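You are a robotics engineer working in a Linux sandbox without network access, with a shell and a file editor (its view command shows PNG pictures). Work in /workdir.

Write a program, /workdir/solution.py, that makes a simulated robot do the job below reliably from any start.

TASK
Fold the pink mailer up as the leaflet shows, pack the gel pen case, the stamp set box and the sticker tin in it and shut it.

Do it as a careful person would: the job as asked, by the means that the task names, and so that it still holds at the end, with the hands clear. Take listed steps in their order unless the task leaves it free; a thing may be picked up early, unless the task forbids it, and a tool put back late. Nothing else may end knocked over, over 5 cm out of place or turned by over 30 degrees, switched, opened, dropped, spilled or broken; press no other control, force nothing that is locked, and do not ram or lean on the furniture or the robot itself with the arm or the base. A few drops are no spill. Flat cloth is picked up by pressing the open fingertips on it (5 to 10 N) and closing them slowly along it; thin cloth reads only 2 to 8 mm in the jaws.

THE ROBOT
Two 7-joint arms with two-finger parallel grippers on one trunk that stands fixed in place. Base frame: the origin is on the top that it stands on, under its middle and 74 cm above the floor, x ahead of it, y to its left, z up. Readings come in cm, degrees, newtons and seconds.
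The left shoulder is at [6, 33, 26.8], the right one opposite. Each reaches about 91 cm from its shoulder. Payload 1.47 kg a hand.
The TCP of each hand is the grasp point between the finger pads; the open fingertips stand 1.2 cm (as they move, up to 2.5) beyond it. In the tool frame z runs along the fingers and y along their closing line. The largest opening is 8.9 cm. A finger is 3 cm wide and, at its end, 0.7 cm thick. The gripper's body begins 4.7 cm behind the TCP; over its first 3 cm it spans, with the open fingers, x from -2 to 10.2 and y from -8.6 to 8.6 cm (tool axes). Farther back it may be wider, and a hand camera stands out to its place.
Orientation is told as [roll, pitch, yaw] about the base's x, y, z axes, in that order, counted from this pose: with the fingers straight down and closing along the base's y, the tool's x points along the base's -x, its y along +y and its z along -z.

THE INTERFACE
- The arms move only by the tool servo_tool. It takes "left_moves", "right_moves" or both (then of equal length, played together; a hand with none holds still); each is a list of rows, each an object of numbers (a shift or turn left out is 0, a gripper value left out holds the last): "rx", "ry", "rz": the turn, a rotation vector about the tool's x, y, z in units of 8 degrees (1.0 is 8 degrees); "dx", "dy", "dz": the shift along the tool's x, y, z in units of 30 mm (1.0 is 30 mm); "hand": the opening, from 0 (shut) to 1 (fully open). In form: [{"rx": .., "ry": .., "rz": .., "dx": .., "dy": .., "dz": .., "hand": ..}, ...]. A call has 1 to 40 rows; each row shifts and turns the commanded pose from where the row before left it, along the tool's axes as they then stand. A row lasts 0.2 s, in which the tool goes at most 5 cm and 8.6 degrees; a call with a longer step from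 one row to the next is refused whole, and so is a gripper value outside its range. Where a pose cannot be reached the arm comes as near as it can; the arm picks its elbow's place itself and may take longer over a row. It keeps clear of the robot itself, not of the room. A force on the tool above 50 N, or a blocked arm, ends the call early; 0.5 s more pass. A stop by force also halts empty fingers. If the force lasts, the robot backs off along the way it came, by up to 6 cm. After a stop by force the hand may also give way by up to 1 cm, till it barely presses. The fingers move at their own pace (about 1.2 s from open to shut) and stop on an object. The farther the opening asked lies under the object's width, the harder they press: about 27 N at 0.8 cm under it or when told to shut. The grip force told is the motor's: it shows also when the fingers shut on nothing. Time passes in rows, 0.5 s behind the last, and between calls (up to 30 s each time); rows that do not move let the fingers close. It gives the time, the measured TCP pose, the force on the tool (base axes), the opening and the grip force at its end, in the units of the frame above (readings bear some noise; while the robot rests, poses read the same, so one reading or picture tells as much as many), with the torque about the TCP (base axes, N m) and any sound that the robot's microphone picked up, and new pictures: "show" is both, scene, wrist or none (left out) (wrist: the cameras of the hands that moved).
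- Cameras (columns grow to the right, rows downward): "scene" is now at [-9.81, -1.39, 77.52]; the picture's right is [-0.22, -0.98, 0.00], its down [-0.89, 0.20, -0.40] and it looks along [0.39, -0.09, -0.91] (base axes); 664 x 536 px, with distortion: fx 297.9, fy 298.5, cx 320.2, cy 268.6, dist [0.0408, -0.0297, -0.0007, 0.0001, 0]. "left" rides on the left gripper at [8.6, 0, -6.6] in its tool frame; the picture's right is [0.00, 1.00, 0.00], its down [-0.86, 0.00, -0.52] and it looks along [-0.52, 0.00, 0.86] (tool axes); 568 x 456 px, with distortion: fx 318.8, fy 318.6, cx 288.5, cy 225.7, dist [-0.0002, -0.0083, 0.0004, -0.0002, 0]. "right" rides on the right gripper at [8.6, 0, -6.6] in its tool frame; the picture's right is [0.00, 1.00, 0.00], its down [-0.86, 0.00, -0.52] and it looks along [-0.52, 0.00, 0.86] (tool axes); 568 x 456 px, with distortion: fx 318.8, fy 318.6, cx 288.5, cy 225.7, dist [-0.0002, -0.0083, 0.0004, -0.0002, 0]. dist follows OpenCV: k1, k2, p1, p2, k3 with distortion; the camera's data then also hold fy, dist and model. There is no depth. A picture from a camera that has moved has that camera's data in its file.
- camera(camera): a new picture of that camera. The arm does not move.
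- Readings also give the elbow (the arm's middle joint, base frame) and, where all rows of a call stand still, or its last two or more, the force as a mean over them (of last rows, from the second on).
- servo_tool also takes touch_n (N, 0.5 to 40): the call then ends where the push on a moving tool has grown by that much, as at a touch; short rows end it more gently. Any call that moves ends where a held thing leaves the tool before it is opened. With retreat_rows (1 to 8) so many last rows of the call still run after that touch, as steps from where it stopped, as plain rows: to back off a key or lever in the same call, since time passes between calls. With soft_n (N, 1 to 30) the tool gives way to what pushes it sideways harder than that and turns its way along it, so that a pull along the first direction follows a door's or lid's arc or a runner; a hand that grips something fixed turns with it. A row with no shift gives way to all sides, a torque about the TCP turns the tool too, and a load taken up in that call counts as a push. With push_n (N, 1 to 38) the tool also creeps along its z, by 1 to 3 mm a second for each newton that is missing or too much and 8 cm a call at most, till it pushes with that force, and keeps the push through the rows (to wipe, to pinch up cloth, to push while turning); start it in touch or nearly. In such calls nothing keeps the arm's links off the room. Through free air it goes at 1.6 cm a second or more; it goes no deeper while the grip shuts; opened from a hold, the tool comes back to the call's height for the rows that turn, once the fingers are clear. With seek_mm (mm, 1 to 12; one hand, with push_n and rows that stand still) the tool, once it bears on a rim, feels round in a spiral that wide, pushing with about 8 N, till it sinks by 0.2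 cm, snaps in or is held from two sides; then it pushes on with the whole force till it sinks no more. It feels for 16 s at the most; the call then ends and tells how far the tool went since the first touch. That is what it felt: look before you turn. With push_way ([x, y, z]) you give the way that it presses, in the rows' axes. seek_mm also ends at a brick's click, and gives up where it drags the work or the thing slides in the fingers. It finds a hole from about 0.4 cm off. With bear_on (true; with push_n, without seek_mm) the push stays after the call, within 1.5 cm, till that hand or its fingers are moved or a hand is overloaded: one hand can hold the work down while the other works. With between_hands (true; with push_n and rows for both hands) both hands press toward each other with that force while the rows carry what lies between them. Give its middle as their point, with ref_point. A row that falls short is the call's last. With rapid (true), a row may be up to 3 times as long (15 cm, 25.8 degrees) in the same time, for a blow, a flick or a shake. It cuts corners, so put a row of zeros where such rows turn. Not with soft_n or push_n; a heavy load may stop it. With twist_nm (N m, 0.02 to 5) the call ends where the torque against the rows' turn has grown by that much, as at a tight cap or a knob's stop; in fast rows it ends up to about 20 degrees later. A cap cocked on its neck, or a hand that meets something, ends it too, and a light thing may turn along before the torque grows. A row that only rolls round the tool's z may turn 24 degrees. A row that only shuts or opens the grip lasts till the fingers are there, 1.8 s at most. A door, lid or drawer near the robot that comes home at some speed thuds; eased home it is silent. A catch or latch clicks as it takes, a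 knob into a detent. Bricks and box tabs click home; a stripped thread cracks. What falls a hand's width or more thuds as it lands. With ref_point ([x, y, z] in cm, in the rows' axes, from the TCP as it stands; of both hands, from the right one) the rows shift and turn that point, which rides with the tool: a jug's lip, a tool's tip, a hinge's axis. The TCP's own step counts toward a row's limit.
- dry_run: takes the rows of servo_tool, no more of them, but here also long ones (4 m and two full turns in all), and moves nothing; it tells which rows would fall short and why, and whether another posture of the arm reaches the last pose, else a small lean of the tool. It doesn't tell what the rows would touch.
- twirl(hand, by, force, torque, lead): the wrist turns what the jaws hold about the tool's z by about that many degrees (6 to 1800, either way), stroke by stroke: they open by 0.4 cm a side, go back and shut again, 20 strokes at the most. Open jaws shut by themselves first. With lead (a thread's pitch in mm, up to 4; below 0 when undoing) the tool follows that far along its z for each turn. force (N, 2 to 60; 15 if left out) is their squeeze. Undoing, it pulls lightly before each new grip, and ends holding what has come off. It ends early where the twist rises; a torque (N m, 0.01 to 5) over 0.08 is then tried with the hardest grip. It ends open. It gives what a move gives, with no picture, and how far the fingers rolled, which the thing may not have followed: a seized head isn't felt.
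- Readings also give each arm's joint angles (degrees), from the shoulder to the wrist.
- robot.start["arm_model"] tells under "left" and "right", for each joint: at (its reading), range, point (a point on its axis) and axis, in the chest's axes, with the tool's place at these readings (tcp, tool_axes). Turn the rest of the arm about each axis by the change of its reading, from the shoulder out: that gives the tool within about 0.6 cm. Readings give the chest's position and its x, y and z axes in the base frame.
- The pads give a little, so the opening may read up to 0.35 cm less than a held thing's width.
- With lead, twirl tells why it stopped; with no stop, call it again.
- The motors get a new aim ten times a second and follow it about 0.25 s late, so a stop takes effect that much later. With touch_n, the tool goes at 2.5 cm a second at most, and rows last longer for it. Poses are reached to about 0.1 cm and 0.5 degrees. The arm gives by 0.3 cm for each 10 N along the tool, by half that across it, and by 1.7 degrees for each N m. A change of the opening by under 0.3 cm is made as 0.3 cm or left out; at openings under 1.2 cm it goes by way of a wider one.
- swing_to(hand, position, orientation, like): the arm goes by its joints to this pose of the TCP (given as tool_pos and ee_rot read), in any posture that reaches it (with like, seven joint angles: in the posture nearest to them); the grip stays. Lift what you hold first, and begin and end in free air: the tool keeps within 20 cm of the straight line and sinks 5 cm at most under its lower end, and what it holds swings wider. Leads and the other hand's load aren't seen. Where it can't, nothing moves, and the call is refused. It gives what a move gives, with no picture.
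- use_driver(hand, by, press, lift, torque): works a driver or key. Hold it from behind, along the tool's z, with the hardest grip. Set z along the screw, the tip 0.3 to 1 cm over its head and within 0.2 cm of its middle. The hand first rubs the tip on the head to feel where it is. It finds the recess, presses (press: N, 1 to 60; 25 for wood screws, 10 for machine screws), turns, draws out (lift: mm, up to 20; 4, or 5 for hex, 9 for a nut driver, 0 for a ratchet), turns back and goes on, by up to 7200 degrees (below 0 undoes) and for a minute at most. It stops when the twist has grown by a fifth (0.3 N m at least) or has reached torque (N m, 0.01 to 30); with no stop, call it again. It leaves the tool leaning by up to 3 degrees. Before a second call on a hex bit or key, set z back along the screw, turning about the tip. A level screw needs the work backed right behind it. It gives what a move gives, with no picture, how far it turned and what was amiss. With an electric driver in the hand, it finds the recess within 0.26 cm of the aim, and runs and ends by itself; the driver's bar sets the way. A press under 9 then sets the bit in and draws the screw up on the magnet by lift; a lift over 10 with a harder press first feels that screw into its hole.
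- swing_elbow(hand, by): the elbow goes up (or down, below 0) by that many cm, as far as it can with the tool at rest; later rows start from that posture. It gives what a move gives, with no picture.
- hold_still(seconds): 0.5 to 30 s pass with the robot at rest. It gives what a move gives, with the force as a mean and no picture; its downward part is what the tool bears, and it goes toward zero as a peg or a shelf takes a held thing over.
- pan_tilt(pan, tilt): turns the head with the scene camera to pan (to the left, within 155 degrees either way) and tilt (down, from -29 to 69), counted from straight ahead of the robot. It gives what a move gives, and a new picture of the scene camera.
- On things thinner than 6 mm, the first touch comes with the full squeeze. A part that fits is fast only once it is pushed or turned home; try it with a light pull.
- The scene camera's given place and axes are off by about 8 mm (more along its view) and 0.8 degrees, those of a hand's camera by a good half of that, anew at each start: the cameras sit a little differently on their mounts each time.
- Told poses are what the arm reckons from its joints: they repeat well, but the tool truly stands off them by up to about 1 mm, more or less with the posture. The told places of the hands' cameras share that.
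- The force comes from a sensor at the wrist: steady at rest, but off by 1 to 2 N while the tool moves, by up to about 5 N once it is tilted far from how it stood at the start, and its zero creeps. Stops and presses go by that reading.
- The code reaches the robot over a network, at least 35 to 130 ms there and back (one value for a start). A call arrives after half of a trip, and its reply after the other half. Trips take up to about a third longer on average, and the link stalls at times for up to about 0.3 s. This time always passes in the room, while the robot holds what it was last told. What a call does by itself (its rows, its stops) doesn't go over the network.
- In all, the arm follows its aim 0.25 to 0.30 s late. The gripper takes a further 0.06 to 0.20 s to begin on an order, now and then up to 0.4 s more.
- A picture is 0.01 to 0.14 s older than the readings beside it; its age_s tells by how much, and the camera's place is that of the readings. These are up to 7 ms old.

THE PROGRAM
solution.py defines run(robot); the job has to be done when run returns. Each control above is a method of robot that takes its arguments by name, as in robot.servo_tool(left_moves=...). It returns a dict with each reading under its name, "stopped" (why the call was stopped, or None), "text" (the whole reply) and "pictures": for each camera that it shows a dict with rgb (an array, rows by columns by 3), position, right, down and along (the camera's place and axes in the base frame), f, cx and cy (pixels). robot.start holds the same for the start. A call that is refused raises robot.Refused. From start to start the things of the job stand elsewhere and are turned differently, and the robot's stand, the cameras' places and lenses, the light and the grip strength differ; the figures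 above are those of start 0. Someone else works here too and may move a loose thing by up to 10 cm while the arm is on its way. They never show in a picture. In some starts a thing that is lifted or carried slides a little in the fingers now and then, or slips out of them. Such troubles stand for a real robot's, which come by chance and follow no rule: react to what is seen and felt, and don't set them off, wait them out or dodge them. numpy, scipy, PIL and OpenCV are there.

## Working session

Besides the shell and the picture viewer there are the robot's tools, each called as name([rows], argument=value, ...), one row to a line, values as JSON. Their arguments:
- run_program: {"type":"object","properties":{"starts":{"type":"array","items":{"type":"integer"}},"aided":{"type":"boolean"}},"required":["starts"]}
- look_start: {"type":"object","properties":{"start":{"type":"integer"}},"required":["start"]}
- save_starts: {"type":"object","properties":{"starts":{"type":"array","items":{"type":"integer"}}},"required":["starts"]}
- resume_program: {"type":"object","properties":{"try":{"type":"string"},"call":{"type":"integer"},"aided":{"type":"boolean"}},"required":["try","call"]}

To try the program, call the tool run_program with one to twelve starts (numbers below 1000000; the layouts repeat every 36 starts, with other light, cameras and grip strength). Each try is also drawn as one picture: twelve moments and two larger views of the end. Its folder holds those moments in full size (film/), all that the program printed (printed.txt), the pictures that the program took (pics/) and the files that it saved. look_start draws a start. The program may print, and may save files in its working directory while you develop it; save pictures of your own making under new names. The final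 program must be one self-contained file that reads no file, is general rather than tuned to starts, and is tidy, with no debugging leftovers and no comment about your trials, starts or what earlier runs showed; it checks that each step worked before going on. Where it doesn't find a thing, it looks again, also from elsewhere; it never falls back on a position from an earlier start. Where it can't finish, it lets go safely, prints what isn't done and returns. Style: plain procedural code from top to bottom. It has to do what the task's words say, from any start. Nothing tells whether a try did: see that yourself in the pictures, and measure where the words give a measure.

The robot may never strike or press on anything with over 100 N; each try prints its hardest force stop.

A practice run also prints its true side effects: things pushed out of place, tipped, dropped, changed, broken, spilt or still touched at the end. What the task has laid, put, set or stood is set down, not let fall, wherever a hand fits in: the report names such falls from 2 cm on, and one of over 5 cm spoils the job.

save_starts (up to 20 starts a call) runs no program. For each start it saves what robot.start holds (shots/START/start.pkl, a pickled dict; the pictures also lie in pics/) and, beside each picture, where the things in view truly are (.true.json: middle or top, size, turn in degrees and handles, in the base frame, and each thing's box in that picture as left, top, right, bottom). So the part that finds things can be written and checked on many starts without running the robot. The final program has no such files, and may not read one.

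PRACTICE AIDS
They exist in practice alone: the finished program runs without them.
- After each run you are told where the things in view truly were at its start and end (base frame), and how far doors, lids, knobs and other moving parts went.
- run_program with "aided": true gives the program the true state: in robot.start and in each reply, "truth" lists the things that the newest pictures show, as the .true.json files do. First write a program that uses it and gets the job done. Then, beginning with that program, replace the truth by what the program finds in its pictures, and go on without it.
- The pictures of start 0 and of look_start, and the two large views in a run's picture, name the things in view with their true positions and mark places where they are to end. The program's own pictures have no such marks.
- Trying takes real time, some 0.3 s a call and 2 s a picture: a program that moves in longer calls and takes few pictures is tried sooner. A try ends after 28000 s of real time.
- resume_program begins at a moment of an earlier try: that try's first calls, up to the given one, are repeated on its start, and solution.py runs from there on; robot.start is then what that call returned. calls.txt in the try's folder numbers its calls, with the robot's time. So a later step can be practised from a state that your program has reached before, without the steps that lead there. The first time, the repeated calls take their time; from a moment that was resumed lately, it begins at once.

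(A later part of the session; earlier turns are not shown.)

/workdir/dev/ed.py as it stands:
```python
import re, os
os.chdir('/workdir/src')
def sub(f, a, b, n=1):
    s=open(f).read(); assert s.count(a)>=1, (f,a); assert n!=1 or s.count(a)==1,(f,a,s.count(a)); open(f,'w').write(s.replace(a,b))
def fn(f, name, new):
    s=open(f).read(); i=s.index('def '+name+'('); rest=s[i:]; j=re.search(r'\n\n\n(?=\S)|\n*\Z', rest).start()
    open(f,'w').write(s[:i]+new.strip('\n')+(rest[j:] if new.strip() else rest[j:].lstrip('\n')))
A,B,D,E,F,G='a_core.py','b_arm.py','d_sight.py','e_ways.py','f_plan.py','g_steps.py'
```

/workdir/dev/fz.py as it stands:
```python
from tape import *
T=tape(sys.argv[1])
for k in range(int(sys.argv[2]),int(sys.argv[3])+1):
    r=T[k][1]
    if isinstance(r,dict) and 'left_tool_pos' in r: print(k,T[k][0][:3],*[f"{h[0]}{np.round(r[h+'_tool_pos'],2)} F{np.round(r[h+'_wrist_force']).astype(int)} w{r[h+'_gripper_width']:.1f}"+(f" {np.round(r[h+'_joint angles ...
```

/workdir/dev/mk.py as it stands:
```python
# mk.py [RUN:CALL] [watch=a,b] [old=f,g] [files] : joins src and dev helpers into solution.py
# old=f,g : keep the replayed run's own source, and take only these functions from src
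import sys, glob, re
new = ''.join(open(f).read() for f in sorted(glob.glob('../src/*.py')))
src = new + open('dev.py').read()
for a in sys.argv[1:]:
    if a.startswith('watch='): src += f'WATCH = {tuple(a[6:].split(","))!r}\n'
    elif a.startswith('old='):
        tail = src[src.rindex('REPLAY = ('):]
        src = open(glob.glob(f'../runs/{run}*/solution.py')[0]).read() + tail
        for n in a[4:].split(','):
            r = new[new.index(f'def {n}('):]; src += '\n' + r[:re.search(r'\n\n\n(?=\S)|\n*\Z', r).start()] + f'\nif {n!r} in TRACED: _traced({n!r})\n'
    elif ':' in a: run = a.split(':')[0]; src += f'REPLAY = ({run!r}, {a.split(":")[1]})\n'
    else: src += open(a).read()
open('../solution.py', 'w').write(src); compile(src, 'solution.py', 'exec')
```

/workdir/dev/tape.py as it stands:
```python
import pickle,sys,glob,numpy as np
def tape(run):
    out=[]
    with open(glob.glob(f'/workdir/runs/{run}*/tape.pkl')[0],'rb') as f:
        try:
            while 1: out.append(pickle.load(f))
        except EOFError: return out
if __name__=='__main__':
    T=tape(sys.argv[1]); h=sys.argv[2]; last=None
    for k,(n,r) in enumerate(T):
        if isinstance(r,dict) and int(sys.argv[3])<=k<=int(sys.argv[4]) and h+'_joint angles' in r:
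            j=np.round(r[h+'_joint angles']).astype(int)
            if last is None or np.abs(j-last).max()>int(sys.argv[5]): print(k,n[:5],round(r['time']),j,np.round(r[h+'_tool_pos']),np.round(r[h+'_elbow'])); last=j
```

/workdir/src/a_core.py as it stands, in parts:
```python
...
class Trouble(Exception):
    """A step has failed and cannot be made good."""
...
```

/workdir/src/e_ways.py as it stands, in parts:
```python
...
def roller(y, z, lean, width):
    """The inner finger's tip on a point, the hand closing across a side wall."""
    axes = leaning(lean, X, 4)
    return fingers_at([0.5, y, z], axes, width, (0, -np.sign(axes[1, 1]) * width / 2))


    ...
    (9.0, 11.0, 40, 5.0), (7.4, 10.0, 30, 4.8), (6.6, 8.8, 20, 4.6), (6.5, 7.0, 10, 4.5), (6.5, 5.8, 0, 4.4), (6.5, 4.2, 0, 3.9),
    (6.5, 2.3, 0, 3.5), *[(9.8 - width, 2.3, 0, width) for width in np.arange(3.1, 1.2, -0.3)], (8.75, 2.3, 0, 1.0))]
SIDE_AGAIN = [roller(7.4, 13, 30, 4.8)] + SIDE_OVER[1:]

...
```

View /workdir/runs/086_start21/film.png

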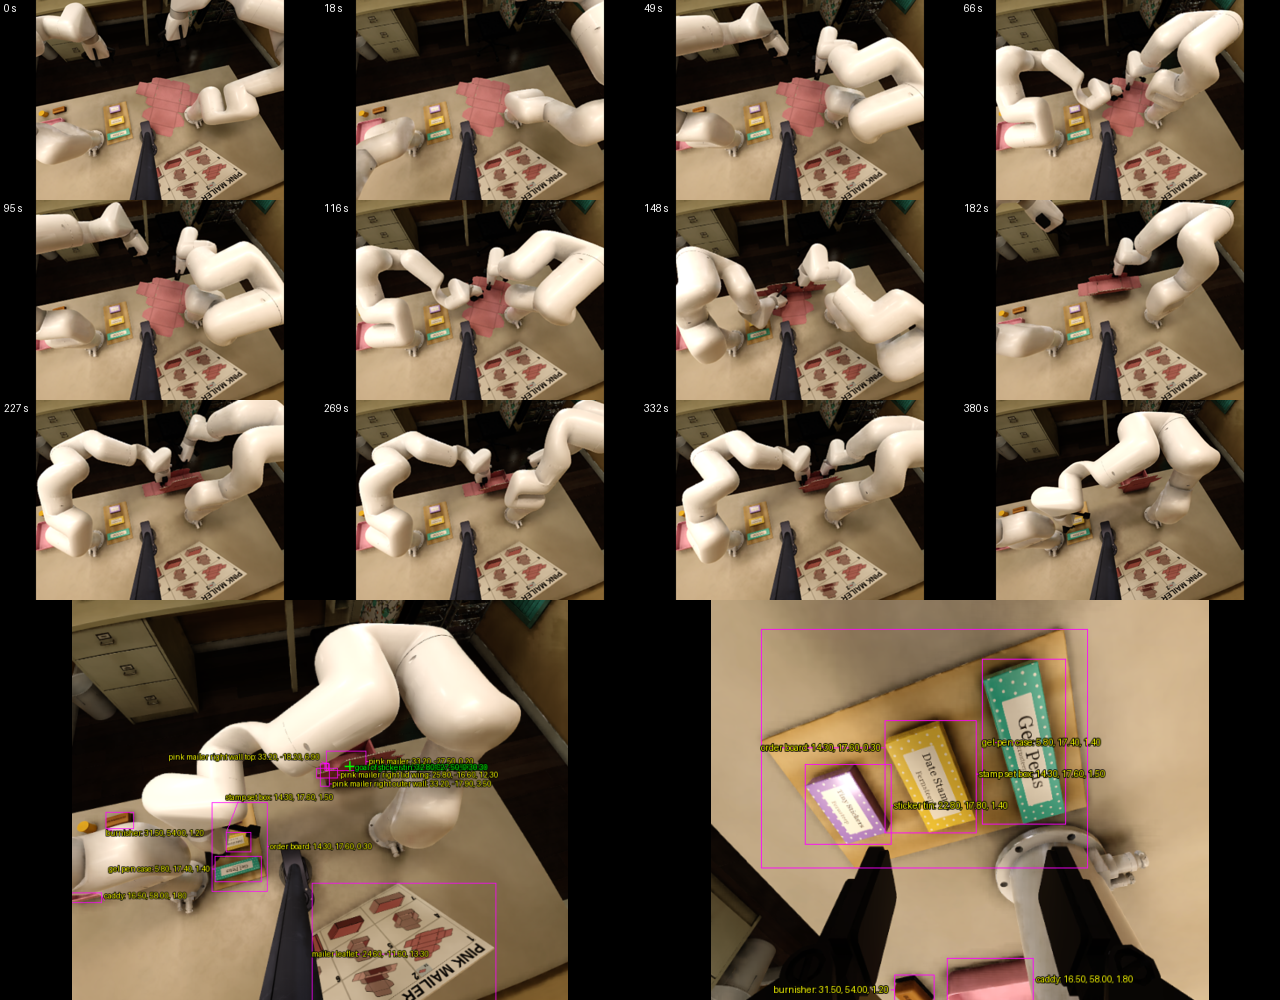

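```bash
cd /workdir/dev; cat > x8.py <<'E'
_rs = roll_side
def roll_side(hand):
    live = not TAPE or len(TAPE) < 3
    _rs(hand)
    if live: raise Trouble('stop here')
E
python3 mk.py 086_start16:140 watch=roll_side x8.py; cat lw.sh
```

```text
cat /workdir/runs/$1*/log.txt | sed 's/back=[0-9.]* //; s/front=[0-9.]* //; s/l[it]=[0-9]* //g; s/r[it]=[0-9]* \?//g; s/ L(.*F [-0-9 ]*) R/ R/; s/ w0.0//; s/ z0.2//; s/^\[[0-9]*s /[/' | cut -c1-150
```

resume_program(try="086_start16", call=140, aided=true)

```text
start 16: the program ran to its end; ended at 287 s after 5 calls; force stops 1, the hardest at 50 N; side effects: none; picture: runs/087_start16/film.png
truly, at the start (base frame, cm): pink mailer middle [28.4, -55.3, 0.2], turned 82.0 degrees; gel pen case middle [26.4, -6.5, 1.4], turned -4.0 degrees; pink mailer inside top [28.0, -55.2, 0.3], turned 82.0 degrees; stamp set box middle [25.8, -14.9, 1.5], turned -4.0 degrees; sticker tin middle [25.1, -23.4, 1.4], turned -4.0 degrees; pink mailer front wall middle [37.4, -56.5, 0.2], turned to 0.0 degrees (shut 90.0, open 0.0); pink mailer right front ear middle [38.8, -44.8, 0.2], turned to -0.0 degrees (shut 90.0, open 0.0); pink mailer right outer wall middle [30.1, -42.4, 0.2], turned to -0.0 degrees (shut 90.0, open 0.0); order board middle [25.8, -14.9, 0.3], turned -4.0 degrees; pink mailer right wall top middle [30.6, -38.8, 0.2], turned to 0.0 degrees (shut 90.0, open 0.0); pink mailer left front ear middle [35.7, -68.2, 0.2], turned to -0.0 degrees (shut 90.0, open 0.0); pink mailer right inner wall middle [31.1, -35.2, 0.2], turned to 0.0 degrees (shut 90.0, open 0.0); pink mailer left outer wall middle [26.6, -68.1, 0.2], turned to -0.0 degrees (shut 90.0, open 0.0); burnisher middle [41.5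, 19.0, 1.2], turned 94.0 degrees; pink mailer left wall top middle [26.1, -71.8, 0.2], turned to 0.0 degrees (shut 90.0, open 0.0); pink mailer left inner wall middle [25.6, -75.3, 0.2], turned to 0.0 degrees (shut 90.0, open 0.0)
truly, at the end (base frame, cm): pink mailer middle [43.5, -30.6, 0.2], turned 82.0 degrees; gel pen case middle [26.4, -6.5, 1.4], turned -4.0 degrees; pink mailer inside top [43.1, -30.5, 0.3], turned 82.0 degrees; stamp set box middle [25.8, -14.9, 1.5], turned -4.0 degrees; sticker tin middle [25.1, -23.4, 1.4], turned -4.0 degrees; pink mailer left lid wing middle [34.0, -40.3, 12.1], turned to -0.1 degrees (shut 90.0, open 0.0); pink mailer tuck flap middle [32.4, -29.1, 20.1], turned to -0.0 degrees (shut 90.0, open 0.0); pink mailer left wall top middle [42.2, -39.8, 6.9], turned to 84.1 degrees (shut 90.0, open 0.0); pink mailer lid middle [35.5, -29.5, 12.1], turned to -18.0 degrees (shut 90.0, open 0.0); pink mailer left inner wall middle [42.2, -39.4, 3.6], turned to 95.3 degrees (shut 90.0, open 0.0); pink mailer left outer wall middle [42.1, -40.1, 3.5], turned to 89.6 degrees (shut 90.0, open 0.0); pink mailer left front ear middle [45.5, -40.2, 3.5], turned to 89.5 degrees (shut 90.0, open 0.0); pink mailer front wall middle [49.3, -31.4, 3.5], turned to 86.9 degrees (shut 90.0, open 0.0); pink mailer back wall middle [37.6, -29.8, 3.5], turned to 87.2 degrees (shut 90.0, open 0.0); pink mailer right lid wing middle [37.0, -18.7, 12.1], turned to 1.3 degrees (shut 90.0, open 0.0); pink mailer right inner wall middle [46.2, -10.5, 0.3], turned to 0.7 degrees (shut 90.0, open 0.0)
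truly, parts that move: pink mailer front wall turns from 90 (shut) to 0 (open) degrees: 0 at the start, -43 to 89.7 on the way, 86.9 at the end; pink mailer right front ear turns from 90 (shut) to 0 (open) degrees: -0 at the start, -0 to 161.5 on the way, 89.8 at the end; pink mailer right outer wall turns from 90 (shut) to 0 (open) degrees: -0 at the start, -1.6 to 2.3 on the way, 0.5 at the end; pink mailer right wall top turns from 90 (shut) to 0 (open) degrees: 0 at the start, 0 to 0.9 on the way, 0.8 at the end; pink mailer left front ear turns from 90 (shut) to 0 (open) degrees: -0 at the start, -0 to 159.1 on the way, 89.5 at the end; pink mailer right inner wall turns from 90 (shut) to 0 (open) degrees: 0 at the start, 0 to 0.7 on the way, 0.7 at the end; pink mailer left outer wall turns from 90 (shut) to 0 (open) degrees: -0 at the start, -1.9 to 89.9 on the way, 89.6 at the end; pink mailer left wall top turns from 90 (shut) to 0 (open) degrees: 0 at the start, 0 to 84.8 on the way, 84.1 at the end
Not done: folding the mailer, packing it, shutting it; the left hand could not go its way.
```

```bash
cd /workdir/dev; cat ../runs/087*/log.txt | cut -c1-220; cat ../runs/086_start16/calls.txt | sed -n 136,146p | cut -c1-200
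```

```text
--- live 140 263.0 263.0
[263s c140] look l ok 0.92 moved(0.1 0.0 1) lid=-19 | true (-0.0 -0.0 z0.2 y-1 t0) lid=-19
[263s c140] == roll_side left
[281s c141] stopped: stopped in row 6 (left hand): the force on the tool passed its limit at 50 N (the readings are from after the stop); the commanded pose is now the measured one
[281s c142]   L(-5.0 30.0 0.90 w0.0 F -1 -1 1) R(0.3 -9.3 2.36 w1.0 F 0 -0 0) (0.2 0.0 z0.2 y-1 t0) back=87.2 front=86.8 ri=96 rt=85
[281s c142] TROUBLE the left hand could not go its way
136 259.0 s servo_tool
137 260.6 s servo_tool
138 263.0 s servo_tool
139 263.1 s camera
140 265.8 s servo_tool
141 267.0 s servo_tool
142 269.0 s servo_tool
143 270.2 s servo_tool
144 272.8 s servo_tool
145 278.6 s servo_tool
146 279.7 s servo_tool
```

resume_program(try="086_start16", call=139, aided=true)

```text
start 16: the program ran to its end; ended at 343 s after 98 calls; force stops 1, the hardest at 54 N; side effects: none; picture: runs/088_start16/film.png
truly, at the start (base frame, cm): pink mailer middle [28.4, -55.3, 0.2], turned 82.0 degrees; gel pen case middle [26.4, -6.5, 1.4], turned -4.0 degrees; pink mailer inside top [28.0, -55.2, 0.3], turned 82.0 degrees; stamp set box middle [25.8, -14.9, 1.5], turned -4.0 degrees; sticker tin middle [25.1, -23.4, 1.4], turned -4.0 degrees; pink mailer front wall middle [37.4, -56.5, 0.2], turned to 0.0 degrees (shut 90.0, open 0.0); pink mailer right front ear middle [38.8, -44.8, 0.2], turned to -0.0 degrees (shut 90.0, open 0.0); pink mailer right outer wall middle [30.1, -42.4, 0.2], turned to -0.0 degrees (shut 90.0, open 0.0); order board middle [25.8, -14.9, 0.3], turned -4.0 degrees; pink mailer right wall top middle [30.6, -38.8, 0.2], turned to 0.0 degrees (shut 90.0, open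 0.0); pink mailer left front ear middle [35.7, -68.2, 0.2], turned to -0.0 degrees (shut 90.0, open 0.0); pink mailer right inner wall middle [31.1, -35.2, 0.2], turned to 0.0 degrees (shut 90.0, open 0.0); pink mailer left outer wall middle [26.6, -68.1, 0.2], turned to -0.0 degrees (shut 90.0, open 0.0); burnisher middle [41.5, 19.0, 1.2], turned 94.0 degrees; pink mailer left wall top middle [26.1, -71.8, 0.2], turned to 0.0 degrees (shut 90.0, open 0.0); pink mailer left inner wall middle [25.6, -75.3, 0.2], turned to 0.0 degrees (shut 90.0, open 0.0)
truly, at the end (base frame, cm): pink mailer middle [43.9, -31.2, 0.2], turned 81.0 degrees; gel pen case middle [26.4, -6.5, 1.4], turned -4.0 degrees; pink mailer inside top [43.5, -31.1, 0.3], turned 81.0 degrees; stamp set box middle [25.8, -14.9, 1.5], turned -4.0 degrees; sticker tin middle [25.1, -23.4, 1.4], turned -4.0 degrees; pink mailer right lid wing middle [37.9, -19.1, 12.1], turned to 1.2 degrees (shut 90.0, open 0.0); pink mailer left lid wing middle [34.2, -40.6, 12.1], turned to -0.1 degrees (shut 90.0, open 0.0); pink mailer tuck flap middle [33.1, -29.4, 20.1], turned to -0.0 degrees (shut 90.0, open 0.0); pink mailer right inner wall middle [45.9, -19.1, 7.9], turned to 27.5 degrees (shut 90.0, open 0.0); pink mailer lid middle [36.0, -29.9, 12.1], turned to -18.1 degrees (shut 90.0, open 0.0); pink mailer left wall top middle [42.3, -40.3, 6.9], turned to 84.0 degrees (shut 90.0, open 0.0); pink mailer right wall top middle [46.2, -16.9, 5.0], turned to 59.8 degrees (shut 90.0, open 0.0); pink mailer left inner wall middle [42.4, -39.9, 3.6], turned to 95.3 degrees (shut 90.0, open 0.0); pink mailer right front ear middle [48.7, -22.7, 3.5], turned to 92.2 degrees (shut 90.0, open 0.0); pink mailer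 left outer wall middle [42.3, -40.6, 3.5], turned to 89.6 degrees (shut 90.0, open 0.0); pink mailer right back ear middle [42.1, -21.4, 3.5], turned to 88.0 degrees (shut 90.0, open 0.0)
truly, parts that move: pink mailer front wall turns from 90 (shut) to 0 (open) degrees: 0 at the start, -43 to 89.7 on the way, 87.1 at the end; pink mailer right front ear turns from 90 (shut) to 0 (open) degrees: -0 at the start, -0 to 161.5 on the way, 92.2 at the end; pink mailer right outer wall turns from 90 (shut) to 0 (open) degrees: -0 at the start, -1.6 to 90.4 on the way, 38.8 at the end; pink mailer right wall top turns from 90 (shut) to 0 (open) degrees: 0 at the start, 0 to 98.3 on the way, 59.8 at the end; pink mailer left front ear turns from 90 (shut) to 0 (open) degrees: -0 at the start, -0 to 159.1 on the way, 89.5 at the end; pink mailer right inner wall turns from 90 (shut) to 0 (open) degrees: 0 at the start, 0 to 80.2 on the way, 27.5 at the end; pink mailer left outer wall turns from 90 (shut) to 0 (open) degrees: -0 at the start, -1.9 to 90.3 on the way, 89.6 at the end; pink mailer left wall top turns from 90 (shut) to 0 (open) degrees: 0 at the start, 0 to 84.9 on the way, 84 at the end
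Not done: folding the mailer, packing it, shutting it; the left hand could not go its way.
```

```bash
cd /workdir/dev; cat ../runs/088*/log.txt | cut -c1-220
```

```text
--- live 140 263.0 260.9
[263s c140] look l ok 0.92 moved(0.1 0.0 1) lid=-19 | true (-0.0 -0.0 z0.2 y-1 t0) lid=-19
[263s c140] == roll_side left
[277s c142]   L(0.3 25.8 11.12 w0.0 F -1 -0 0) R(0.3 -9.3 2.35 w1.0 F 0 0 1) (0.1 -0.0 z0.2 y-1 t0) back=87.1 front=86.8 ri=96 rt=85
[278s c144]   L(0.3 25.8 11.14 w0.0 F -1 -0 0) R(0.3 -9.6 3.91 w1.0 F -0 0 -0) (0.1 -0.1 z2.9 y-1 t8) back=87.1 front=86.8 ri=96 rt=85
[280s c146]   L(0.4 24.8 2.93 w0.0 F -1 -0 0) R(0.4 -9.6 3.88 w1.0 F -0 0 -0) (0.2 -0.1 z3.0 y-1 t8) back=87.1 front=86.8 ri=96 rt=85
[281s c148]   L(0.4 21.3 2.88 w0.0 F -0 -0 -0) R(0.4 -9.6 3.89 w1.0 F -0 -0 -0) (0.2 -0.1 z3.0 y-1 t8) back=87.1 front=86.8 ri=96 rt=85
[282s c150]   L(0.4 21.4 2.88 w0.0 F -1 0 -1) R(0.4 -9.3 2.38 w1.0 F 0 -0 1) (0.2 0.0 z0.4 y-1 t1) back=87.3 front=86.9 li=8 lo=14 lt=8 ri=96 rt=85
[284s c152]   L(0.3 21.0 4.95 w1.0 F -1 1 -0) R(0.4 -9.3 2.41 w1.0 F 0 -1 1) (0.2 0.0 z0.3 y-1 t1) back=87.3 front=86.9 li=8 lo=25 lt=8 ri=96 rt=85
[285s c154]   L(0.4 19.7 7.30 w1.9 F -0 0 -1) R(0.4 -9.3 2.43 w1.0 F -0 -1 0) (0.1 -0.0 z0.4 y-1 t1) back=87.3 front=86.9 li=7 lo=39 lt=8 ri=96 rt=85
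[286s c156]   L(0.3 17.7 9.22 w3.0 F -1 0 -1) R(0.4 -9.3 2.45 w1.0 F -0 -1 0) (0.2 0.0 z0.4 y-1 t1) back=87.3 front=86.9 li=6 lo=54 lt=7 ri=96 rt=85
[287s c158]   L(0.3 15.2 10.41 w4.1 F -1 0 -1) R(0.4 -9.3 2.44 w1.0 F -0 -1 0) (0.2 0.0 z0.4 y-1 t1) back=87.3 front=86.9 li=5 lo=68 lt=6 ri=96 rt=85
[288s c160]   L(0.3 12.4 10.75 w5.0 F -1 0 -0) R(0.4 -9.3 2.42 w1.0 F 0 -0 0) (0.2 0.0 z0.3 y-1 t0) li=5 lo=83 lt=6 ri=96 rt=85
[290s c162]   L(0.3 10.8 9.62 w5.0 F -0 1 1) R(0.4 -9.3 2.41 w1.0 F -1 -2 1) (0.2 0.0 z0.2 y0 t0) li=7 lo=90 lt=8 ri=96 rt=85
[292s c164]   L(0.4 9.4 9.07 w4.8 F -0 1 2) R(0.4 -9.3 2.37 w1.0 F -1 -2 0) (0.2 0.0 z0.2 y-1 t0) li=14 lo=90 lt=26 ri=96 rt=85
[293s c166]   L(0.4 8.6 8.32 w4.8 F -0 1 2) R(0.4 -9.2 2.37 w1.0 F -0 -1 -0) (0.2 0.0 z0.2 y-1 t0) li=14 lo=90 lt=47 ri=96 rt=85
[294s c168]   L(0.4 8.5 6.86 w4.5 F -1 -1 2) R(0.4 -9.2 2.37 w1.0 F -0 1 -1) (0.2 0.1 z0.2 y-1 t0) li=11 lo=88 lt=80 ri=96 rt=85
[295s c170]   L(0.5 8.5 6.15 w4.5 F -0 -1 2) R(0.4 -9.2 2.38 w1.0 F -0 0 -0) (0.2 0.0 z0.2 y-1 t0) li=10 lo=89 lt=98 ri=96 rt=85
[296s c172]   L(0.5 8.2 4.54 w4.0 F -0 -1 3) R(0.4 -9.2 2.38 w1.0 F -1 0 1) (0.2 0.0 z0.2 y-1 t0) li=33 lo=89 lt=98 ri=96 rt=85
[297s c174]   L(0.5 8.0 2.56 w3.5 F -0 -0 2) R(0.4 -9.2 2.39 w1.0 F -0 0 1) (0.2 0.0 z0.2 y-1 t0) front=86.9 li=51 lo=89 lt=98 ri=96 rt=85
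[298s c176]   L(0.5 8.2 2.53 w3.2 F -1 2 2) R(0.4 -9.3 2.39 w1.0 F -0 -1 1) (0.2 0.0 z0.2 y-1 t0) front=86.9 li=55 lo=89 lt=98 ri=96 rt=85
[300s c178]   L(0.5 8.3 2.52 w2.9 F -1 2 2) R(0.4 -9.3 2.39 w1.0 F -0 -3 1) (0.2 0.0 z0.2 y-1 t0) front=86.9 li=58 lo=89 lt=98 ri=96 rt=85
[301s c180]   L(0.5 8.4 2.53 w2.7 F -1 2 1) R(0.4 -9.3 2.40 w1.0 F -0 -3 1) (0.2 -0.1 z0.2 y-1 t0) front=86.9 li=60 lo=89 lt=98 ri=96 rt=85
[303s c182]   L(0.5 8.5 2.55 w2.5 F -1 1 0) R(0.4 -9.3 2.40 w1.0 F 0 -3 1) (0.2 0.0 z0.2 y-1 t0) front=86.9 li=63 lo=89 lt=98 ri=96 rt=85
[304s c184]   L(0.5 8.6 2.57 w2.3 F -1 1 0) R(0.4 -9.3 2.40 w1.0 F 1 -2 1) (0.2 0.0 z0.2 y-1 t0) front=86.9 lbe=89 lfe=89 li=66 lo=89 lt=96 ri=96 rt=85
[306s c186]   L(0.5 8.7 2.58 w2.2 F -2 -0 1) R(0.4 -9.2 2.37 w1.0 F 2 -1 1) (0.2 0.0 z0.2 y-1 t0) front=86.9 lbe=89 lfe=89 li=72 lo=89 lt=92 ri=96 rt=85
[307s c188]   L(0.5 8.8 2.57 w2.1 F -2 -2 2) R(0.4 -9.2 2.39 w1.0 F 2 2 -0) (0.2 0.1 z0.2 y-1 t0) front=86.9 lbe=89 lfe=89 li=77 lo=89 lt=88 ri=96 rt=85
[308s c190]   L(0.5 8.8 2.57 w2.1 F -2 -4 2) R(0.4 -9.2 2.39 w1.0 F 2 2 -0) (0.2 0.1 z0.2 y-1 t0) front=86.9 lbe=89 lfe=89 li=78 lo=89 lt=87 ri=96 rt=85
[309s c191] side left width 2.03 clicks 0
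[310s c193]   L(0.5 8.8 2.56 w2.0 F -3 -3 5) R(0.4 -9.2 2.38 w1.0 F 2 2 -1) (0.2 0.1 z0.2 y-1 t0) front=86.9 lbe=89 lfe=89 li=80 lo=89 lt=86 ri=96 rt=85
[313s c196]   L(0.5 9.1 9.19 w3.0 F -1 -1 -0) R(0.4 -9.3 2.42 w1.0 F 0 0 1) (0.2 0.0 z0.2 y-1 t0) lbe=89 lfe=89 li=46 lo=50 lt=58 ri=96 rt=85
[315s c198]   L(0.5 9.0 8.94 w0.0 F -1 -1 0) R(0.4 -9.3 2.42 w1.0 F -0 0 1) (0.2 0.0 z0.2 y-1 t0) lbe=89 lfe=89 li=48 lo=42 lt=59 ri=96 rt=85
[317s c201]   L(0.5 9.0 7.82 w0.0 F -1 -0 -0) R(0.4 -9.3 2.42 w1.0 F -0 0 1) (0.2 0.0 z0.2 y-1 t0) lbe=89 lfe=89 li=53 lo=36 lt=65 ri=96 rt=85
[318s c203]   L(0.5 9.0 7.18 w0.0 F -0 -1 1) R(0.4 -9.3 2.40 w1.0 F 0 0 1) (0.2 0.0 z0.2 y-1 t0) lbe=89 lfe=89 li=57 lo=34 lt=68 ri=96 rt=85
[319s c205]   L(0.5 8.9 7.13 w0.0 F -2 1 8) R(0.3 -9.3 2.38 w1.0 F 0 -0 1) (0.2 0.0 z0.2 y-1 t0) lbe=89 li=57 lo=34 lt=68 ri=96 rt=85
[320s c207]   L(0.6 8.8 7.08 w0.0 F -5 2 14) R(0.4 -9.3 2.38 w1.0 F -0 -1 -1) (0.2 0.0 z0.2 y-1 t0) lbe=96 lfe=96 li=57 lo=35 lt=68 ri=96 rt=85
[321s c209]   L(0.6 8.7 7.06 w0.0 F -5 3 18) R(0.4 -9.3 2.39 w1.0 F 1 -2 -2) (0.2 0.0 z0.2 y-1 t0) lbe=102 lfe=102 li=57 lo=36 lt=68 ri=96 rt=85
[322s c211]   L(0.6 8.6 7.04 w0.0 F -5 2 19) R(0.4 -9.3 2.38 w1.0 F 2 -3 0) (0.2 0.0 z0.2 y-1 t0) lbe=106 lfe=106 li=57 lo=36 lt=68 ri=96 rt=85
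[323s c213]   L(0.6 8.6 7.03 w0.0 F -7 3 22) R(0.4 -9.3 2.38 w1.0 F 2 -3 0) (0.2 0.0 z0.2 y-1 t0) lbe=111 lfe=110 li=57 lo=37 lt=68 ri=96 rt=85
[324s c214] stopped: stopped in row 2 (left hand): the held thing left the tool; the commanded pose is now the measured one
[325s c216]   L(0.5 9.2 8.98 w0.0 F -0 -1 -0) R(0.3 -9.3 2.36 w1.0 F -1 1 6) (0.1 -0.0 z0.2 y-1 t0) li=47 lo=37 lt=58 ri=96 rt=85
[325s c217]   L(0.5 9.2 8.98 w0.0 F -0 -1 -0) R(0.3 -9.3 2.36 w1.0 F -1 1 6) (0.1 -0.0 z0.2 y-1 t0) li=47 lo=37 lt=58 ri=96 rt=85
[325s c217]   clicks 0
[326s c219]   L(0.5 9.2 9.02 w0.0 F -1 -1 -0) R(0.4 -9.3 2.36 w1.0 F -2 0 6) (0.1 -0.0 z0.2 y-1 t0) li=47 lo=37 lt=57 ri=96 rt=85
[327s c221]   L(0.5 9.2 9.02 w0.0 F -1 -1 -0) R(0.5 -9.3 2.34 w1.0 F -1 0 12) (0.3 -0.1 z0.2 y-1 t0) li=46 lo=37 lt=57 ri=96 rt=85
[329s c223]   L(0.4 9.4 11.83 w4.8 F -0 -1 -0) R(0.5 -9.3 2.33 w1.0 F -1 -0 9) (0.3 0.0 z0.2 y-1 t0) front=87.1 li=46 lt=56 ri=96 rt=85
[330s c225]   L(0.4 9.5 8.80 w4.8 F -1 -0 0) R(0.5 -9.3 2.33 w1.0 F -4 0 12) (0.3 0.0 z0.2 y-1 t0) li=46 lo=39 lt=58 ri=96 rt=85
[332s c227]   L(0.4 8.8 8.09 w4.5 F -1 -1 -0) R(0.5 -9.3 2.32 w1.0 F -4 -1 13) (0.3 0.0 z0.2 y-1 t0) li=49 lo=44 lt=61 ri=96 rt=85
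[333s c229]   L(0.5 8.7 6.86 w4.5 F -1 -0 4) R(0.5 -9.3 2.31 w1.0 F -3 0 10) (0.3 0.0 z0.2 y-1 t0) li=54 lo=41 lt=68 ri=96 rt=85
[334s c231]   L(0.5 8.7 6.36 w4.6 F -4 3 9) R(0.5 -9.3 2.30 w1.0 F -1 0 9) (0.3 -0.1 z0.2 y-1 t0) lbe=88 li=52 lo=40 lt=70 ri=96 rt=85
[335s c233]   L(0.9 8.6 6.19 w4.2 F -9 11 27) R(0.6 -9.5 2.31 w1.0 F 1 -3 9) (0.5 -0.3 z0.2 y-2 t0) li=29 lo=38 lt=91 ri=96 rt=85
[336s c234] stopped: stopped in row 2 (left hand): the force on the tool passed its limit at 54 N (the readings are from after the stop); the commanded pose is now the measured one
[336s c235]   L(1.0 8.5 6.17 w3.9 F -3 -0 4) R(0.6 -9.7 2.31 w1.0 F -0 -1 1) (0.6 -0.4 z0.2 y-2 t0) li=29 lo=39 lt=91 ri=96 rt=85
[336s c235] TROUBLE the left hand could not go its way
```

```bash
cd /workdir/runs; grep -l "side .* width" */log.txt | xargs grep -c "[lr]o=8" | awk -F: '$2>6' ; grep -h "side .* width" 07*/log.txt 08*/log.txt -A1 | grep -v "^--" | sed 's/^\[[^]]*\]//' | paste - - | sort | uniq -c | sort -k5 -n | cut -c1-120 | tail -70
```

```text
052_start37/log.txt:10
053_start37/log.txt:23
088_start16/log.txt:14
      3  side left width 0.91 clicks 0	   clicks 2
      1  side right width 0.92 clicks 0	   clicks 2
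      2  side left width 0.92 clicks 0	   clicks 2
      2  side left width 0.93 clicks 0	   clicks 2
      2  side left width 0.94 clicks 0	   clicks 2
      1  side left width 0.95 clicks 0	   clicks 2
      1  side right width 0.95 clicks 0	   clicks 2
      1  side right width 0.96 clicks 0	   clicks 0
      1  side right width 0.96 clicks 2	   clicks 2
      9  side left width 0.96 clicks 0	   clicks 2
     10  side right width 0.96 clicks 0	   clicks 2
      3  side left width 0.97 clicks 0	   clicks 2
      6  side right width 0.97 clicks 0	   clicks 2
      1  side left width 0.99 clicks 0	   clicks 2
      2  side right width 0.99 clicks 0	   clicks 2
      1  side right width 1.01 clicks 0	   clicks 2
      1  side right width 1.67 clicks 0	   clicks 2
      1  side right width 1.68 clicks 0	   clicks 2
      1  side right width 1.8 clicks 0	   clicks 2
      2  side left width 1.95 clicks 0	   clicks 0
      1  side right width 2.01 clicks 0	   clicks 0
      1  side left width 2.03 clicks 0	   L(0.5 8.8 2.56 w2.0 F -3 -3 5) R(0.4 -9.2 2.38 w1.0 F 2 2 -1) (0.2 0.1 z0.2 y-
```

```bash
cd /workdir/runs; grep -E "side .* width (1\.[1-9]|2\.)" 07*/log.txt 08*/log.txt | cut -c1-100; grep -E "[lr]o=[89]|side" 053_start37/log.txt | cut -c1-200 | head -40
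```

```text
072_start4/log.txt:[270s c144] side left width 1.95 clicks 0
072_start9/log.txt:[218s c113] side right width 1.8 clicks 0
075_start4/log.txt:[232s c114] side right width 2.01 clicks 0
077_start14/log.txt:[260s c133] side right width 1.67 clicks 0
086_start16/log.txt:[280s c147] side left width 1.95 clicks 0
086_start22/log.txt:[260s c131] side right width 1.68 clicks 0
088_start16/log.txt:[309s c191] side left width 2.03 clicks 0
[203s c99] == roll_side right
[216s c119]   L(-0.0 9.3 1.07 w0.3 F 1 1 2) R(0.4 -12.6 10.53 w5.0 F 3 -1 1) (0.1 0.1 z0.2 y2 t0) front=86.3 ri=5 ro=82 rt=6
[218s c121]   L(-0.0 9.3 1.06 w0.3 F -1 1 4) R(0.4 -11.0 9.36 w5.0 F 3 -1 1) (0.0 0.1 z0.2 y1 t0) front=86.3 ri=6 ro=90 rt=7
[219s c123]   L(-0.0 9.3 1.06 w0.3 F -1 2 5) R(0.5 -9.5 8.81 w4.8 F 2 -2 2) (0.0 0.1 z0.2 y1 t0) front=86.3 ri=14 ro=90 rt=25
[220s c125]   L(-0.0 9.3 1.06 w0.3 F -2 1 5) R(0.6 -8.8 8.13 w4.8 F 2 -2 2) (0.0 0.1 z0.2 y1 t0) front=86.3 ri=14 ro=90 rt=46
[222s c127]   L(-0.0 9.3 1.06 w0.3 F -1 1 5) R(0.6 -8.7 6.65 w4.5 F 1 0 2) (0.0 0.1 z0.2 y1 t0) front=86.3 ri=11 ro=88 rt=83
[222s c129]   L(-0.0 9.3 1.06 w0.3 F -2 1 4) R(0.6 -8.7 5.93 w4.5 F -0 -0 4) (0.0 0.1 z0.2 y1 t0) front=86.4 ri=28 ro=89 rt=88
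[224s c131]   L(-0.0 9.3 1.06 w0.3 F -1 1 4) R(0.6 -8.4 4.26 w3.9 F 1 1 2) (0.0 0.1 z0.2 y1 t0) front=86.4 rbe=89 rfe=89 ri=46 ro=88 rt=93
[225s c133]   L(-0.0 9.3 1.06 w0.3 F -1 1 4) R(0.5 -8.2 2.31 w3.5 F 0 1 1) (0.0 0.1 z0.2 y1 t0) back=84.6 front=86.4 rfe=89 ri=61 ro=89 rt=93
[226s c135]   L(0.0 9.3 1.06 w0.3 F -0 -0 3) R(0.5 -8.2 2.27 w3.1 F -0 1 0) (0.0 0.0 z0.2 y1 t0) back=84.6 front=86.4 rfe=89 ri=63 ro=89 rt=93
[227s c137]   L(0.0 9.3 1.06 w0.3 F -1 -0 3) R(0.6 -8.4 2.27 w2.7 F -0 0 0) (0.1 0.0 z0.2 y1 t0) back=84.6 front=86.4 rfe=89 ri=67 ro=89 rt=93
[229s c139]   L(0.0 9.3 1.05 w0.3 F -1 0 3) R(0.6 -8.5 2.27 w2.5 F 0 -0 -0) (0.1 0.0 z0.2 y1 t0) back=84.6 front=86.4 rfe=89 ri=70 ro=89 rt=93
[232s c142]   L(0.0 9.4 1.06 w0.3 F -0 -1 0) R(0.5 -8.7 2.33 w2.2 F 1 2 -1) (0.0 0.1 z0.2 y1 t0) back=84.6 front=86.3 lfe=89 rbe=89 rfe=89 ri=81 ro=89 rt=85
[232s c143]   L(0.0 9.4 1.06 w0.3 F -0 -1 0) R(0.5 -8.7 2.33 w2.2 F 1 2 -1) (0.0 0.1 z0.2 y1 t0) back=84.6 front=86.3 lfe=89 rbe=89 rfe=89 ri=81 ro=89 rt=85
[234s c145]   L(0.0 9.3 1.06 w0.3 F 0 -2 0) R(0.5 -8.8 2.32 w2.1 F 0 3 0) (0.0 0.0 z0.2 y1 t0) back=84.6 front=86.3 lbe=89 lfe=89 rbe=89 rfe=89 ri=84 ro=89 rt=84
[235s c147]   L(0.0 9.3 1.07 w0.3 F 1 -2 -0) R(0.5 -8.9 2.36 w1.8 F 0 3 1) (0.0 -0.1 z0.2 y1 t0) back=84.5 front=86.3 lbe=89 lfe=89 rbe=89 rfe=89 ri=91 ro=89 rt=79
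[236s c149]   L(0.0 9.3 1.07 w0.3 F 1 -3 0) R(0.5 -9.0 2.39 w1.7 F -1 3 3) (0.0 -0.1 z0.2 y1 t0) back=84.5 front=86.2 lbe=89 lfe=89 rbe=89 rfe=89 ri=96 ro=89 rt=76
[239s c152]   L(0.0 9.4 1.08 w0.3 F -0 -1 1) R(0.5 -9.2 2.33 w1.0 F 0 1 0) (0.0 0.0 z0.2 y1 t0) front=86.1 lfe=89 ri=102 ro=90 rt=79
[239s c153]   L(0.0 9.4 1.08 w0.3 F -0 -1 1) R(0.5 -9.2 2.33 w1.0 F 0 1 0) (0.0 0.0 z0.2 y1 t0) front=86.1 lfe=89 ri=102 ro=90 rt=79
[241s c156]   L(-0.0 9.3 1.08 w0.3 F 2 -1 0) R(0.5 -9.2 2.32 w1.0 F -4 -0 8) (0.0 0.1 z0.2 y1 t0) front=86.1 ri=102 ro=90 rt=79
[244s c159]   L(-0.1 9.4 1.06 w0.3 F 0 1 1) R(0.5 -9.2 9.04 w3.0 F 0 -0 -0) (0.0 0.1 z0.2 y1 t0) front=86.0 ri=100 ro=90 rt=79
[246s c161]   L(-0.0 9.4 1.06 w0.3 F -0 0 2) R(0.5 -9.2 8.75 w0.0 F 0 0 -0) (0.0 0.1 z0.2 y1 t0) front=86.0 ri=100 ro=90 rt=79
[248s c164]   L(-0.1 9.4 1.06 w0.3 F 0 1 1) R(0.4 -9.2 7.56 w0.0 F 0 -0 -0) (0.0 0.1 z0.2 y1 t0) front=86.0 ri=100 ro=90 rt=79
[249s c166]   L(-0.0 9.4 1.07 w0.3 F -1 1 2) R(0.6 -9.2 7.15 w0.0 F -2 0 6) (0.0 0.1 z0.2 y2 t0) front=86.0 ri=98 ro=90 rt=81
[250s c168]   L(-0.0 9.4 1.07 w0.3 F 1 -0 0) R(0.7 -9.2 7.07 w0.0 F -7 -0 18) (0.1 0.1 z0.2 y2 t0) front=86.1 ri=94 ro=90 rt=85
[250s c170]   L(-0.0 9.4 1.07 w0.3 F 0 0 0) R(0.7 -9.2 7.06 w0.0 F -6 0 18) (0.1 0.1 z0.2 y2 t0) front=86.1 ri=94 ro=90 rt=86
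[251s c172]   L(-0.0 9.4 1.07 w0.3 F 0 1 0) R(0.7 -9.2 7.04 w0.0 F -7 0 20) (0.1 0.1 z0.2 y2 t0) front=86.1 ri=92 ro=90 rt=87
[252s c174]   L(-0.1 9.3 1.07 w0.3 F 0 0 1) R(0.5 -9.2 8.58 w0.0 F 0 0 -1) (0.0 0.1 z0.2 y2 t0) front=86.2 ri=92 ro=90 rt=88
[252s c174] side right width 0.97 clicks 2
[252s c174] == take_side right
[264s c183] == roll_side left
[277s c203]   L(0.4 12.6 10.53 w5.0 F -0 1 0) R(0.1 -9.4 2.29 w1.0 F 1 -1 -0) (-0.1 -0.1 z0.2 y-1 t0) lbe=89 lfe=89 li=5 lo=82 lt=6 ri=93
[278s c205]   L(0.4 11.0 9.41 w5.0 F 0 1 1) R(0.1 -9.4 2.29 w1.0 F 0 -1 -1) (-0.1 -0.1 z0.2 y0 t0) li=6 lo=90 lt=7 ri=93
[280s c207]   L(0.5 9.6 8.84 w4.7 F 0 2 2) R(0.1 -9.4 2.29 w1.0 F 0 -2 -2) (-0.1 -0.1 z0.2 y-1 t0) li=14 lo=90 lt=25 ri=93
[281s c209]   L(0.5 8.8 8.08 w4.7 F -0 1 3) R(0.1 -9.4 2.29 w1.0 F 0 -1 -1) (-0.1 -0.1 z0.2 y-1 t0) li=13 lo=90 lt=48 ri=93
[282s c211]   L(0.5 8.7 6.63 w4.4 F -0 0 3) R(0.1 -9.3 2.29 w1.0 F 1 0 -1) (-0.1 -0.1 z0.2 y0 t0) li=11 lo=89 lt=83 ri=93
[283s c213]   L(0.5 8.7 5.94 w4.4 F -1 0 4) R(0.1 -9.4 2.29 w1.0 F 1 0 1) (-0.1 -0.1 z0.2 y0 t0) li=14 lo=90 lt=99 ri=93
[284s c215]   L(0.6 8.5 4.35 w3.9 F -0 -1 3) R(0.1 -9.4 2.29 w1.0 F 2 0 -1) (-0.1 -0.1 z0.2 y0 t0) li=39 lo=90 lt=98 ri=93
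[285s c217]   L(0.5 8.2 2.35 w3.6 F 0 -1 2) R(0.1 -9.4 2.29 w1.0 F -0 1 -1) (-0.1 -0.1 z0.2 y0 t0) front=86.5 lfe=89 li=54 lo=89 lt=98 ri=93
[286s c219]   L(0.4 8.3 2.26 w3.1 F 0 -2 0) R(0.1 -9.3 2.30 w1.0 F 0 2 -0) (-0.1 0.0 z0.2 y0 t0) front=86.5 lfe=89 li=58 lo=89 lt=98 ri=93
```

```bash
cd /workdir/dev; python3 fz.py 086_start22 122 142; python3 fz.py 086_start20 112 126
```

```text
122 ser l[ 38.   -14.13   3.29] F[-2  2 10] w0.3 r[ 41.71 -41.71  24.13] F[0 0 0] w0.0
123 ser l[ 38.   -14.19   3.08] F[-2  2  9] w0.3 r[ 41.71 -41.71  24.13] F[0 0 0] w0.0
124 ser l[ 38.01 -14.04   3.1 ] F[0 0 2] w0.3 r[ 41.72 -41.71  24.13] F[0 0 0] w0.0
125 ser l[ 38.01 -14.02   3.1 ] F[-1  0  3] w0.3 r[ 35.65 -50.6   12.81] F[0 0 0] w0.0
126 ser l[ 38.07 -13.55   4.52] F[0 0 0] w0.3 r[ 35.65 -50.61  12.81] F[0 0 0] w0.0
127 ser l[ 38.06 -13.56   4.51] F[0 0 0] w0.3 r[ 35.98 -46.37   4.5 ] F[0 0 0] w0.0
128 ser l[ 38.04 -14.     3.12] F[0 1 2] w0.3 r[ 35.98 -46.38   4.49] F[ 0  0 -1] w0.0
129 ser l[ 38.03 -13.98   3.11] F[0 0 3] w0.3 r[ 36.66 -37.3   12.1 ] F[ 0 -1  0] w5.0
130 ser l[ 38.04 -14.06   3.15] F[ 2 -3  2] w0.3 r[ 37.35 -32.37   4.86] F[-1  3  4] w1.7
131 ser l[ 38.04 -14.06   3.14] F[ 2 -2  2] w0.3 r[ 37.34 -32.38   4.85] F[-2  3  3] w1.7
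132 ser l[ 38.05 -14.06   3.14] F[ 2 -2  2] w0.3 r[ 37.36 -32.42   4.85] F[-4  2 10] w1.6
133 ser l[ 38.03 -13.96   3.13] F[0 0 4] w0.3 r[ 37.33 -32.47   4.77] F[0 0 0] w3.0
134 ser l[ 38.02 -13.96   3.13] F[0 0 4] w0.3 r[ 37.3  -32.48  11.06] F[0 0 0] w0.0
135 ser l[ 38.02 -13.96   3.13] F[ 1 -1  3] w0.3 r[ 37.3  -32.48  11.06] F[0 0 0] w0.0
136 ser l[ 38.02 -13.96   3.13] F[1 0 4] w0.3 r[ 37.29 -32.36   9.92] F[0 0 0] w0.0
137 ser l[ 38.01 -13.97   3.13] F[0 0 4] w0.3 r[ 37.38 -32.38   9.58] F[-3  0  8] w0.0
138 ser l[ 38.   -13.97   3.12] F[0 0 4] w0.3 r[ 37.44 -32.37   9.48] F[-8  2 19] w0.0
139 ser l[ 37.99 -13.98   3.12] F[ 1 -1  2] w0.3 r[ 37.45 -32.35   9.45] F[-8  1 22] w0.0
140 ser l[ 37.99 -13.98   3.11] F[0 0 3] w0.3 r[ 37.19 -32.36  11.3 ] F[0 0 0] w0.0
141 ser l[ 37.99 -13.98   3.11] F[ 0 -1  2] w0.3 r[ 37.29 -32.45  11.86] F[0 0 0] w3.5
142 ser l[ 37.99 -13.98   3.1 ] F[0 0 3] w0.3 r[ 37.29 -32.45  11.86] F[0 0 0] w3.5
112 ser l[ 41.64 -10.94   3.39] F[-2  2 10] w0.3 r[ 45.72 -38.38  24.13] F[0 0 0] w0.0
113 ser l[ 41.61 -10.87   3.37] F[1 0 3] w0.3 r[ 45.72 -38.37  24.13] F[0 0 0] w0.0
114 ser l[ 41.58 -10.85   3.37] F[0 1 4] w0.3 r[ 39.65 -47.52  12.69] F[ 0 -1  0] w0.0
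115 ser l[ 41.57 -10.36   4.78] F[0 0 0] w0.3 r[ 39.64 -47.52  12.69] F[0 0 0] w0.0
116 ser l[ 41.62 -10.33   4.83] F[0 0 0] w0.3 r[ 39.93 -43.15   4.48] F[ 0 -1  0] w0.0
117 ser l[ 41.63 -10.83   3.38] F[0 0 3] w0.3 r[ 39.92 -43.16   4.46] F[ 0 -2  0] w0.0
118 ser l[ 41.61 -10.85   3.38] F[1 0 3] w0.3 r[ 40.44 -34.07  12.11] F[-1 -1  0] w5.0
119 ser l[ 41.69 -10.88   3.41] F[ 2 -1  3] w0.3 r[ 41.07 -29.13   4.85] F[-2  2  4] w1.5
120 ser l[ 41.67 -10.84   3.41] F[ 2 -1  3] w0.3 r[ 40.96 -29.28   4.83] F[-3 -1  4] w1.0
121 ser l[ 41.67 -10.85   3.41] F[ 2 -1  3] w0.3 r[ 40.97 -29.28   4.82] F[-6  1 10] w1.0
122 ser l[ 41.62 -10.85   3.42] F[0 0 4] w0.3 r[ 40.95 -29.29   4.82] F[ 0 -1  0] w3.0
123 ser l[ 41.6  -10.85   3.42] F[0 0 5] w0.3 r[ 41.   -29.16  11.  ] F[0 0 0] w0.0
124 ser l[ 41.59 -10.84   3.42] F[ 1 -1  4] w0.3 r[ 41.   -29.16  11.  ] F[0 0 0] w0.0
125 ser l[ 41.58 -10.84   3.42] F[0 0 3] w0.3 r[ 40.95 -29.15   9.91] F[ 0 -1  0] w0.0
126 ser l[ 41.58 -10.84   3.42] F[0 0 4] w0.3 r[ 41.14 -29.15   9.61] F[-2  0  7] w0.0
```

```bash
cd /workdir/dev; cat > /tmp/e.py <<'E'
exec(open('/workdir/dev/ed.py').read())
sub(E,"""    (6.5, 2.3, 0, 3.5), *[(9.8 - width, 2.3, 0, width) for width in np.arange(3.1, 1.2, -0.3)], (8.75, 2.3, 0, 1.0))]
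SIDE_AGAIN = [roller(7.4, 13, 30, 4.8)] + SIDE_OVER[1:]""",
"""    (6.5, 2.3, 0, 3.5), (6.8, 1.9, 0, 3.1), *[(9.8 - width, 0.95, 0, width) for width in np.arange(2.8, 1.2, -0.3)], (8.75, 0.95, 0, 1.0))]
SIDE_AGAIN = [roller(*row) for row in (
    (14, 14, 50, 7.0), (14, 8.6, 50, 7.0), (10, 8.6, 50, 7.0), (7.8, 9.6, 50, 7.0), (6.2, 10, 50, 7.0), (6.6, 8.5, 40, 5.2), (6.5, 7.0, 20, 4.5))] + SIDE_OVER[4:]""")
E
python3 /tmp/e.py; cat > x8.py <<'E'
_rs = roll_side
def roll_side(hand):
    global SIDE_OVER
    live = not TAPE
    if live: SIDE_OVER = NEW_OVER
    _rs(hand)
    if live: raise Trouble('stop here')
NEW_OVER = SIDE_OVER
SIDE_OVER = SIDE_OVER[:7] + [roller(9.8 - width, 2.3, 0, width) for width in np.arange(3.1, 1.2, -0.3)] + [roller(8.75, 2.3, 0, 1.0)]
E
python3 mk.py 086_start16:140 watch=roll_side x8.py
```

```text
(no output)
```

resume_program(try="086_start16", call=139, aided=true)

```text
start 16: the program ran to its end; ended at 335 s after 78 calls; force stops 0; side effects: none; picture: runs/089_start16/film.png
truly, at the start (base frame, cm): pink mailer middle [28.4, -55.3, 0.2], turned 82.0 degrees; gel pen case middle [26.4, -6.5, 1.4], turned -4.0 degrees; pink mailer inside top [28.0, -55.2, 0.3], turned 82.0 degrees; stamp set box middle [25.8, -14.9, 1.5], turned -4.0 degrees; sticker tin middle [25.1, -23.4, 1.4], turned -4.0 degrees; pink mailer front wall middle [37.4, -56.5, 0.2], turned to 0.0 degrees (shut 90.0, open 0.0); pink mailer right front ear middle [38.8, -44.8, 0.2], turned to -0.0 degrees (shut 90.0, open 0.0); pink mailer right outer wall middle [30.1, -42.4, 0.2], turned to -0.0 degrees (shut 90.0, open 0.0); order board middle [25.8, -14.9, 0.3], turned -4.0 degrees; pink mailer right wall top middle [30.6,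 -38.8, 0.2], turned to 0.0 degrees (shut 90.0, open 0.0); pink mailer left front ear middle [35.7, -68.2, 0.2], turned to -0.0 degrees (shut 90.0, open 0.0); pink mailer right inner wall middle [31.1, -35.2, 0.2], turned to 0.0 degrees (shut 90.0, open 0.0); pink mailer left outer wall middle [26.6, -68.1, 0.2], turned to -0.0 degrees (shut 90.0, open 0.0); burnisher middle [41.5, 19.0, 1.2], turned 94.0 degrees; pink mailer left wall top middle [26.1, -71.8, 0.2], turned to 0.0 degrees (shut 90.0, open 0.0); pink mailer left inner wall middle [25.6, -75.3, 0.2], turned to 0.0 degrees (shut 90.0, open 0.0)
truly, at the end (base frame, cm): pink mailer middle [43.4, -30.6, 0.2], turned 82.0 degrees; gel pen case middle [26.4, -6.5, 1.4], turned -4.0 degrees; pink mailer inside top [43.0, -30.6, 0.3], turned 82.0 degrees; stamp set box middle [25.8, -14.9, 1.5], turned -4.0 degrees; sticker tin middle [25.1, -23.4, 1.4], turned -4.0 degrees; pink mailer right lid wing middle [37.4, -18.8, 12.2], turned to 1.2 degrees (shut 90.0, open 0.0); pink mailer left lid wing middle [34.3, -40.4, 12.1], turned to -0.1 degrees (shut 90.0, open 0.0); pink mailer tuck flap middle [33.0, -29.2, 20.2], turned to -0.0 degrees (shut 90.0, open 0.0); pink mailer lid middle [35.8, -29.6, 12.1], turned to -18.1 degrees (shut 90.0, open 0.0); pink mailer left wall top middle [42.2, -39.8, 6.9], turned to 84.1 degrees (shut 90.0, open 0.0); pink mailer right wall top middle [44.7, -21.5, 6.9], turned to 88.2 degrees (shut 90.0, open 0.0); pink mailer left inner wall middle [42.2, -39.4, 3.6], turned to 95.2 degrees (shut 90.0, open 0.0); pink mailer right inner wall middle [44.6, -21.8, 3.6], turned to 91.2 degrees (shut 90.0, open 0.0); pink mailer right outer wall middle [44.7, -21.1, 3.5],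 turned to 89.6 degrees (shut 90.0, open 0.0); pink mailer left outer wall middle [42.1, -40.2, 3.5], turned to 89.6 degrees (shut 90.0, open 0.0); pink mailer right front ear middle [47.9, -21.9, 3.4], turned to 89.5 degrees (shut 90.0, open 0.0)
truly, parts that move: pink mailer front wall turns from 90 (shut) to 0 (open) degrees: 0 at the start, 0 to 89.1 on the way, 89.1 at the end; pink mailer right front ear turns from 90 (shut) to 0 (open) degrees: -0 at the start, -0 to 90.1 on the way, 89.5 at the end; pink mailer right outer wall turns from 90 (shut) to 0 (open) degrees: -0 at the start, -0 to 90.4 on the way, 89.6 at the end; pink mailer right wall top turns from 90 (shut) to 0 (open) degrees: 0 at the start, 0 to 98.6 on the way, 88.2 at the end; pink mailer left front ear turns from 90 (shut) to 0 (open) degrees: -0 at the start, -0 to 89.9 on the way, 89.5 at the end; pink mailer right inner wall turns from 90 (shut) to 0 (open) degrees: 0 at the start, 0 to 109.9 on the way, 91.2 at the end; pink mailer left outer wall turns from 90 (shut) to 0 (open) degrees: -0 at the start, -0 to 90.3 on the way, 89.6 at the end; pink mailer left wall top turns from 90 (shut) to 0 (open) degrees: 0 at the start, 0 to 84.9 on the way, 84.1 at the end
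Not done: folding the mailer, packing it, shutting it; stop here.
```

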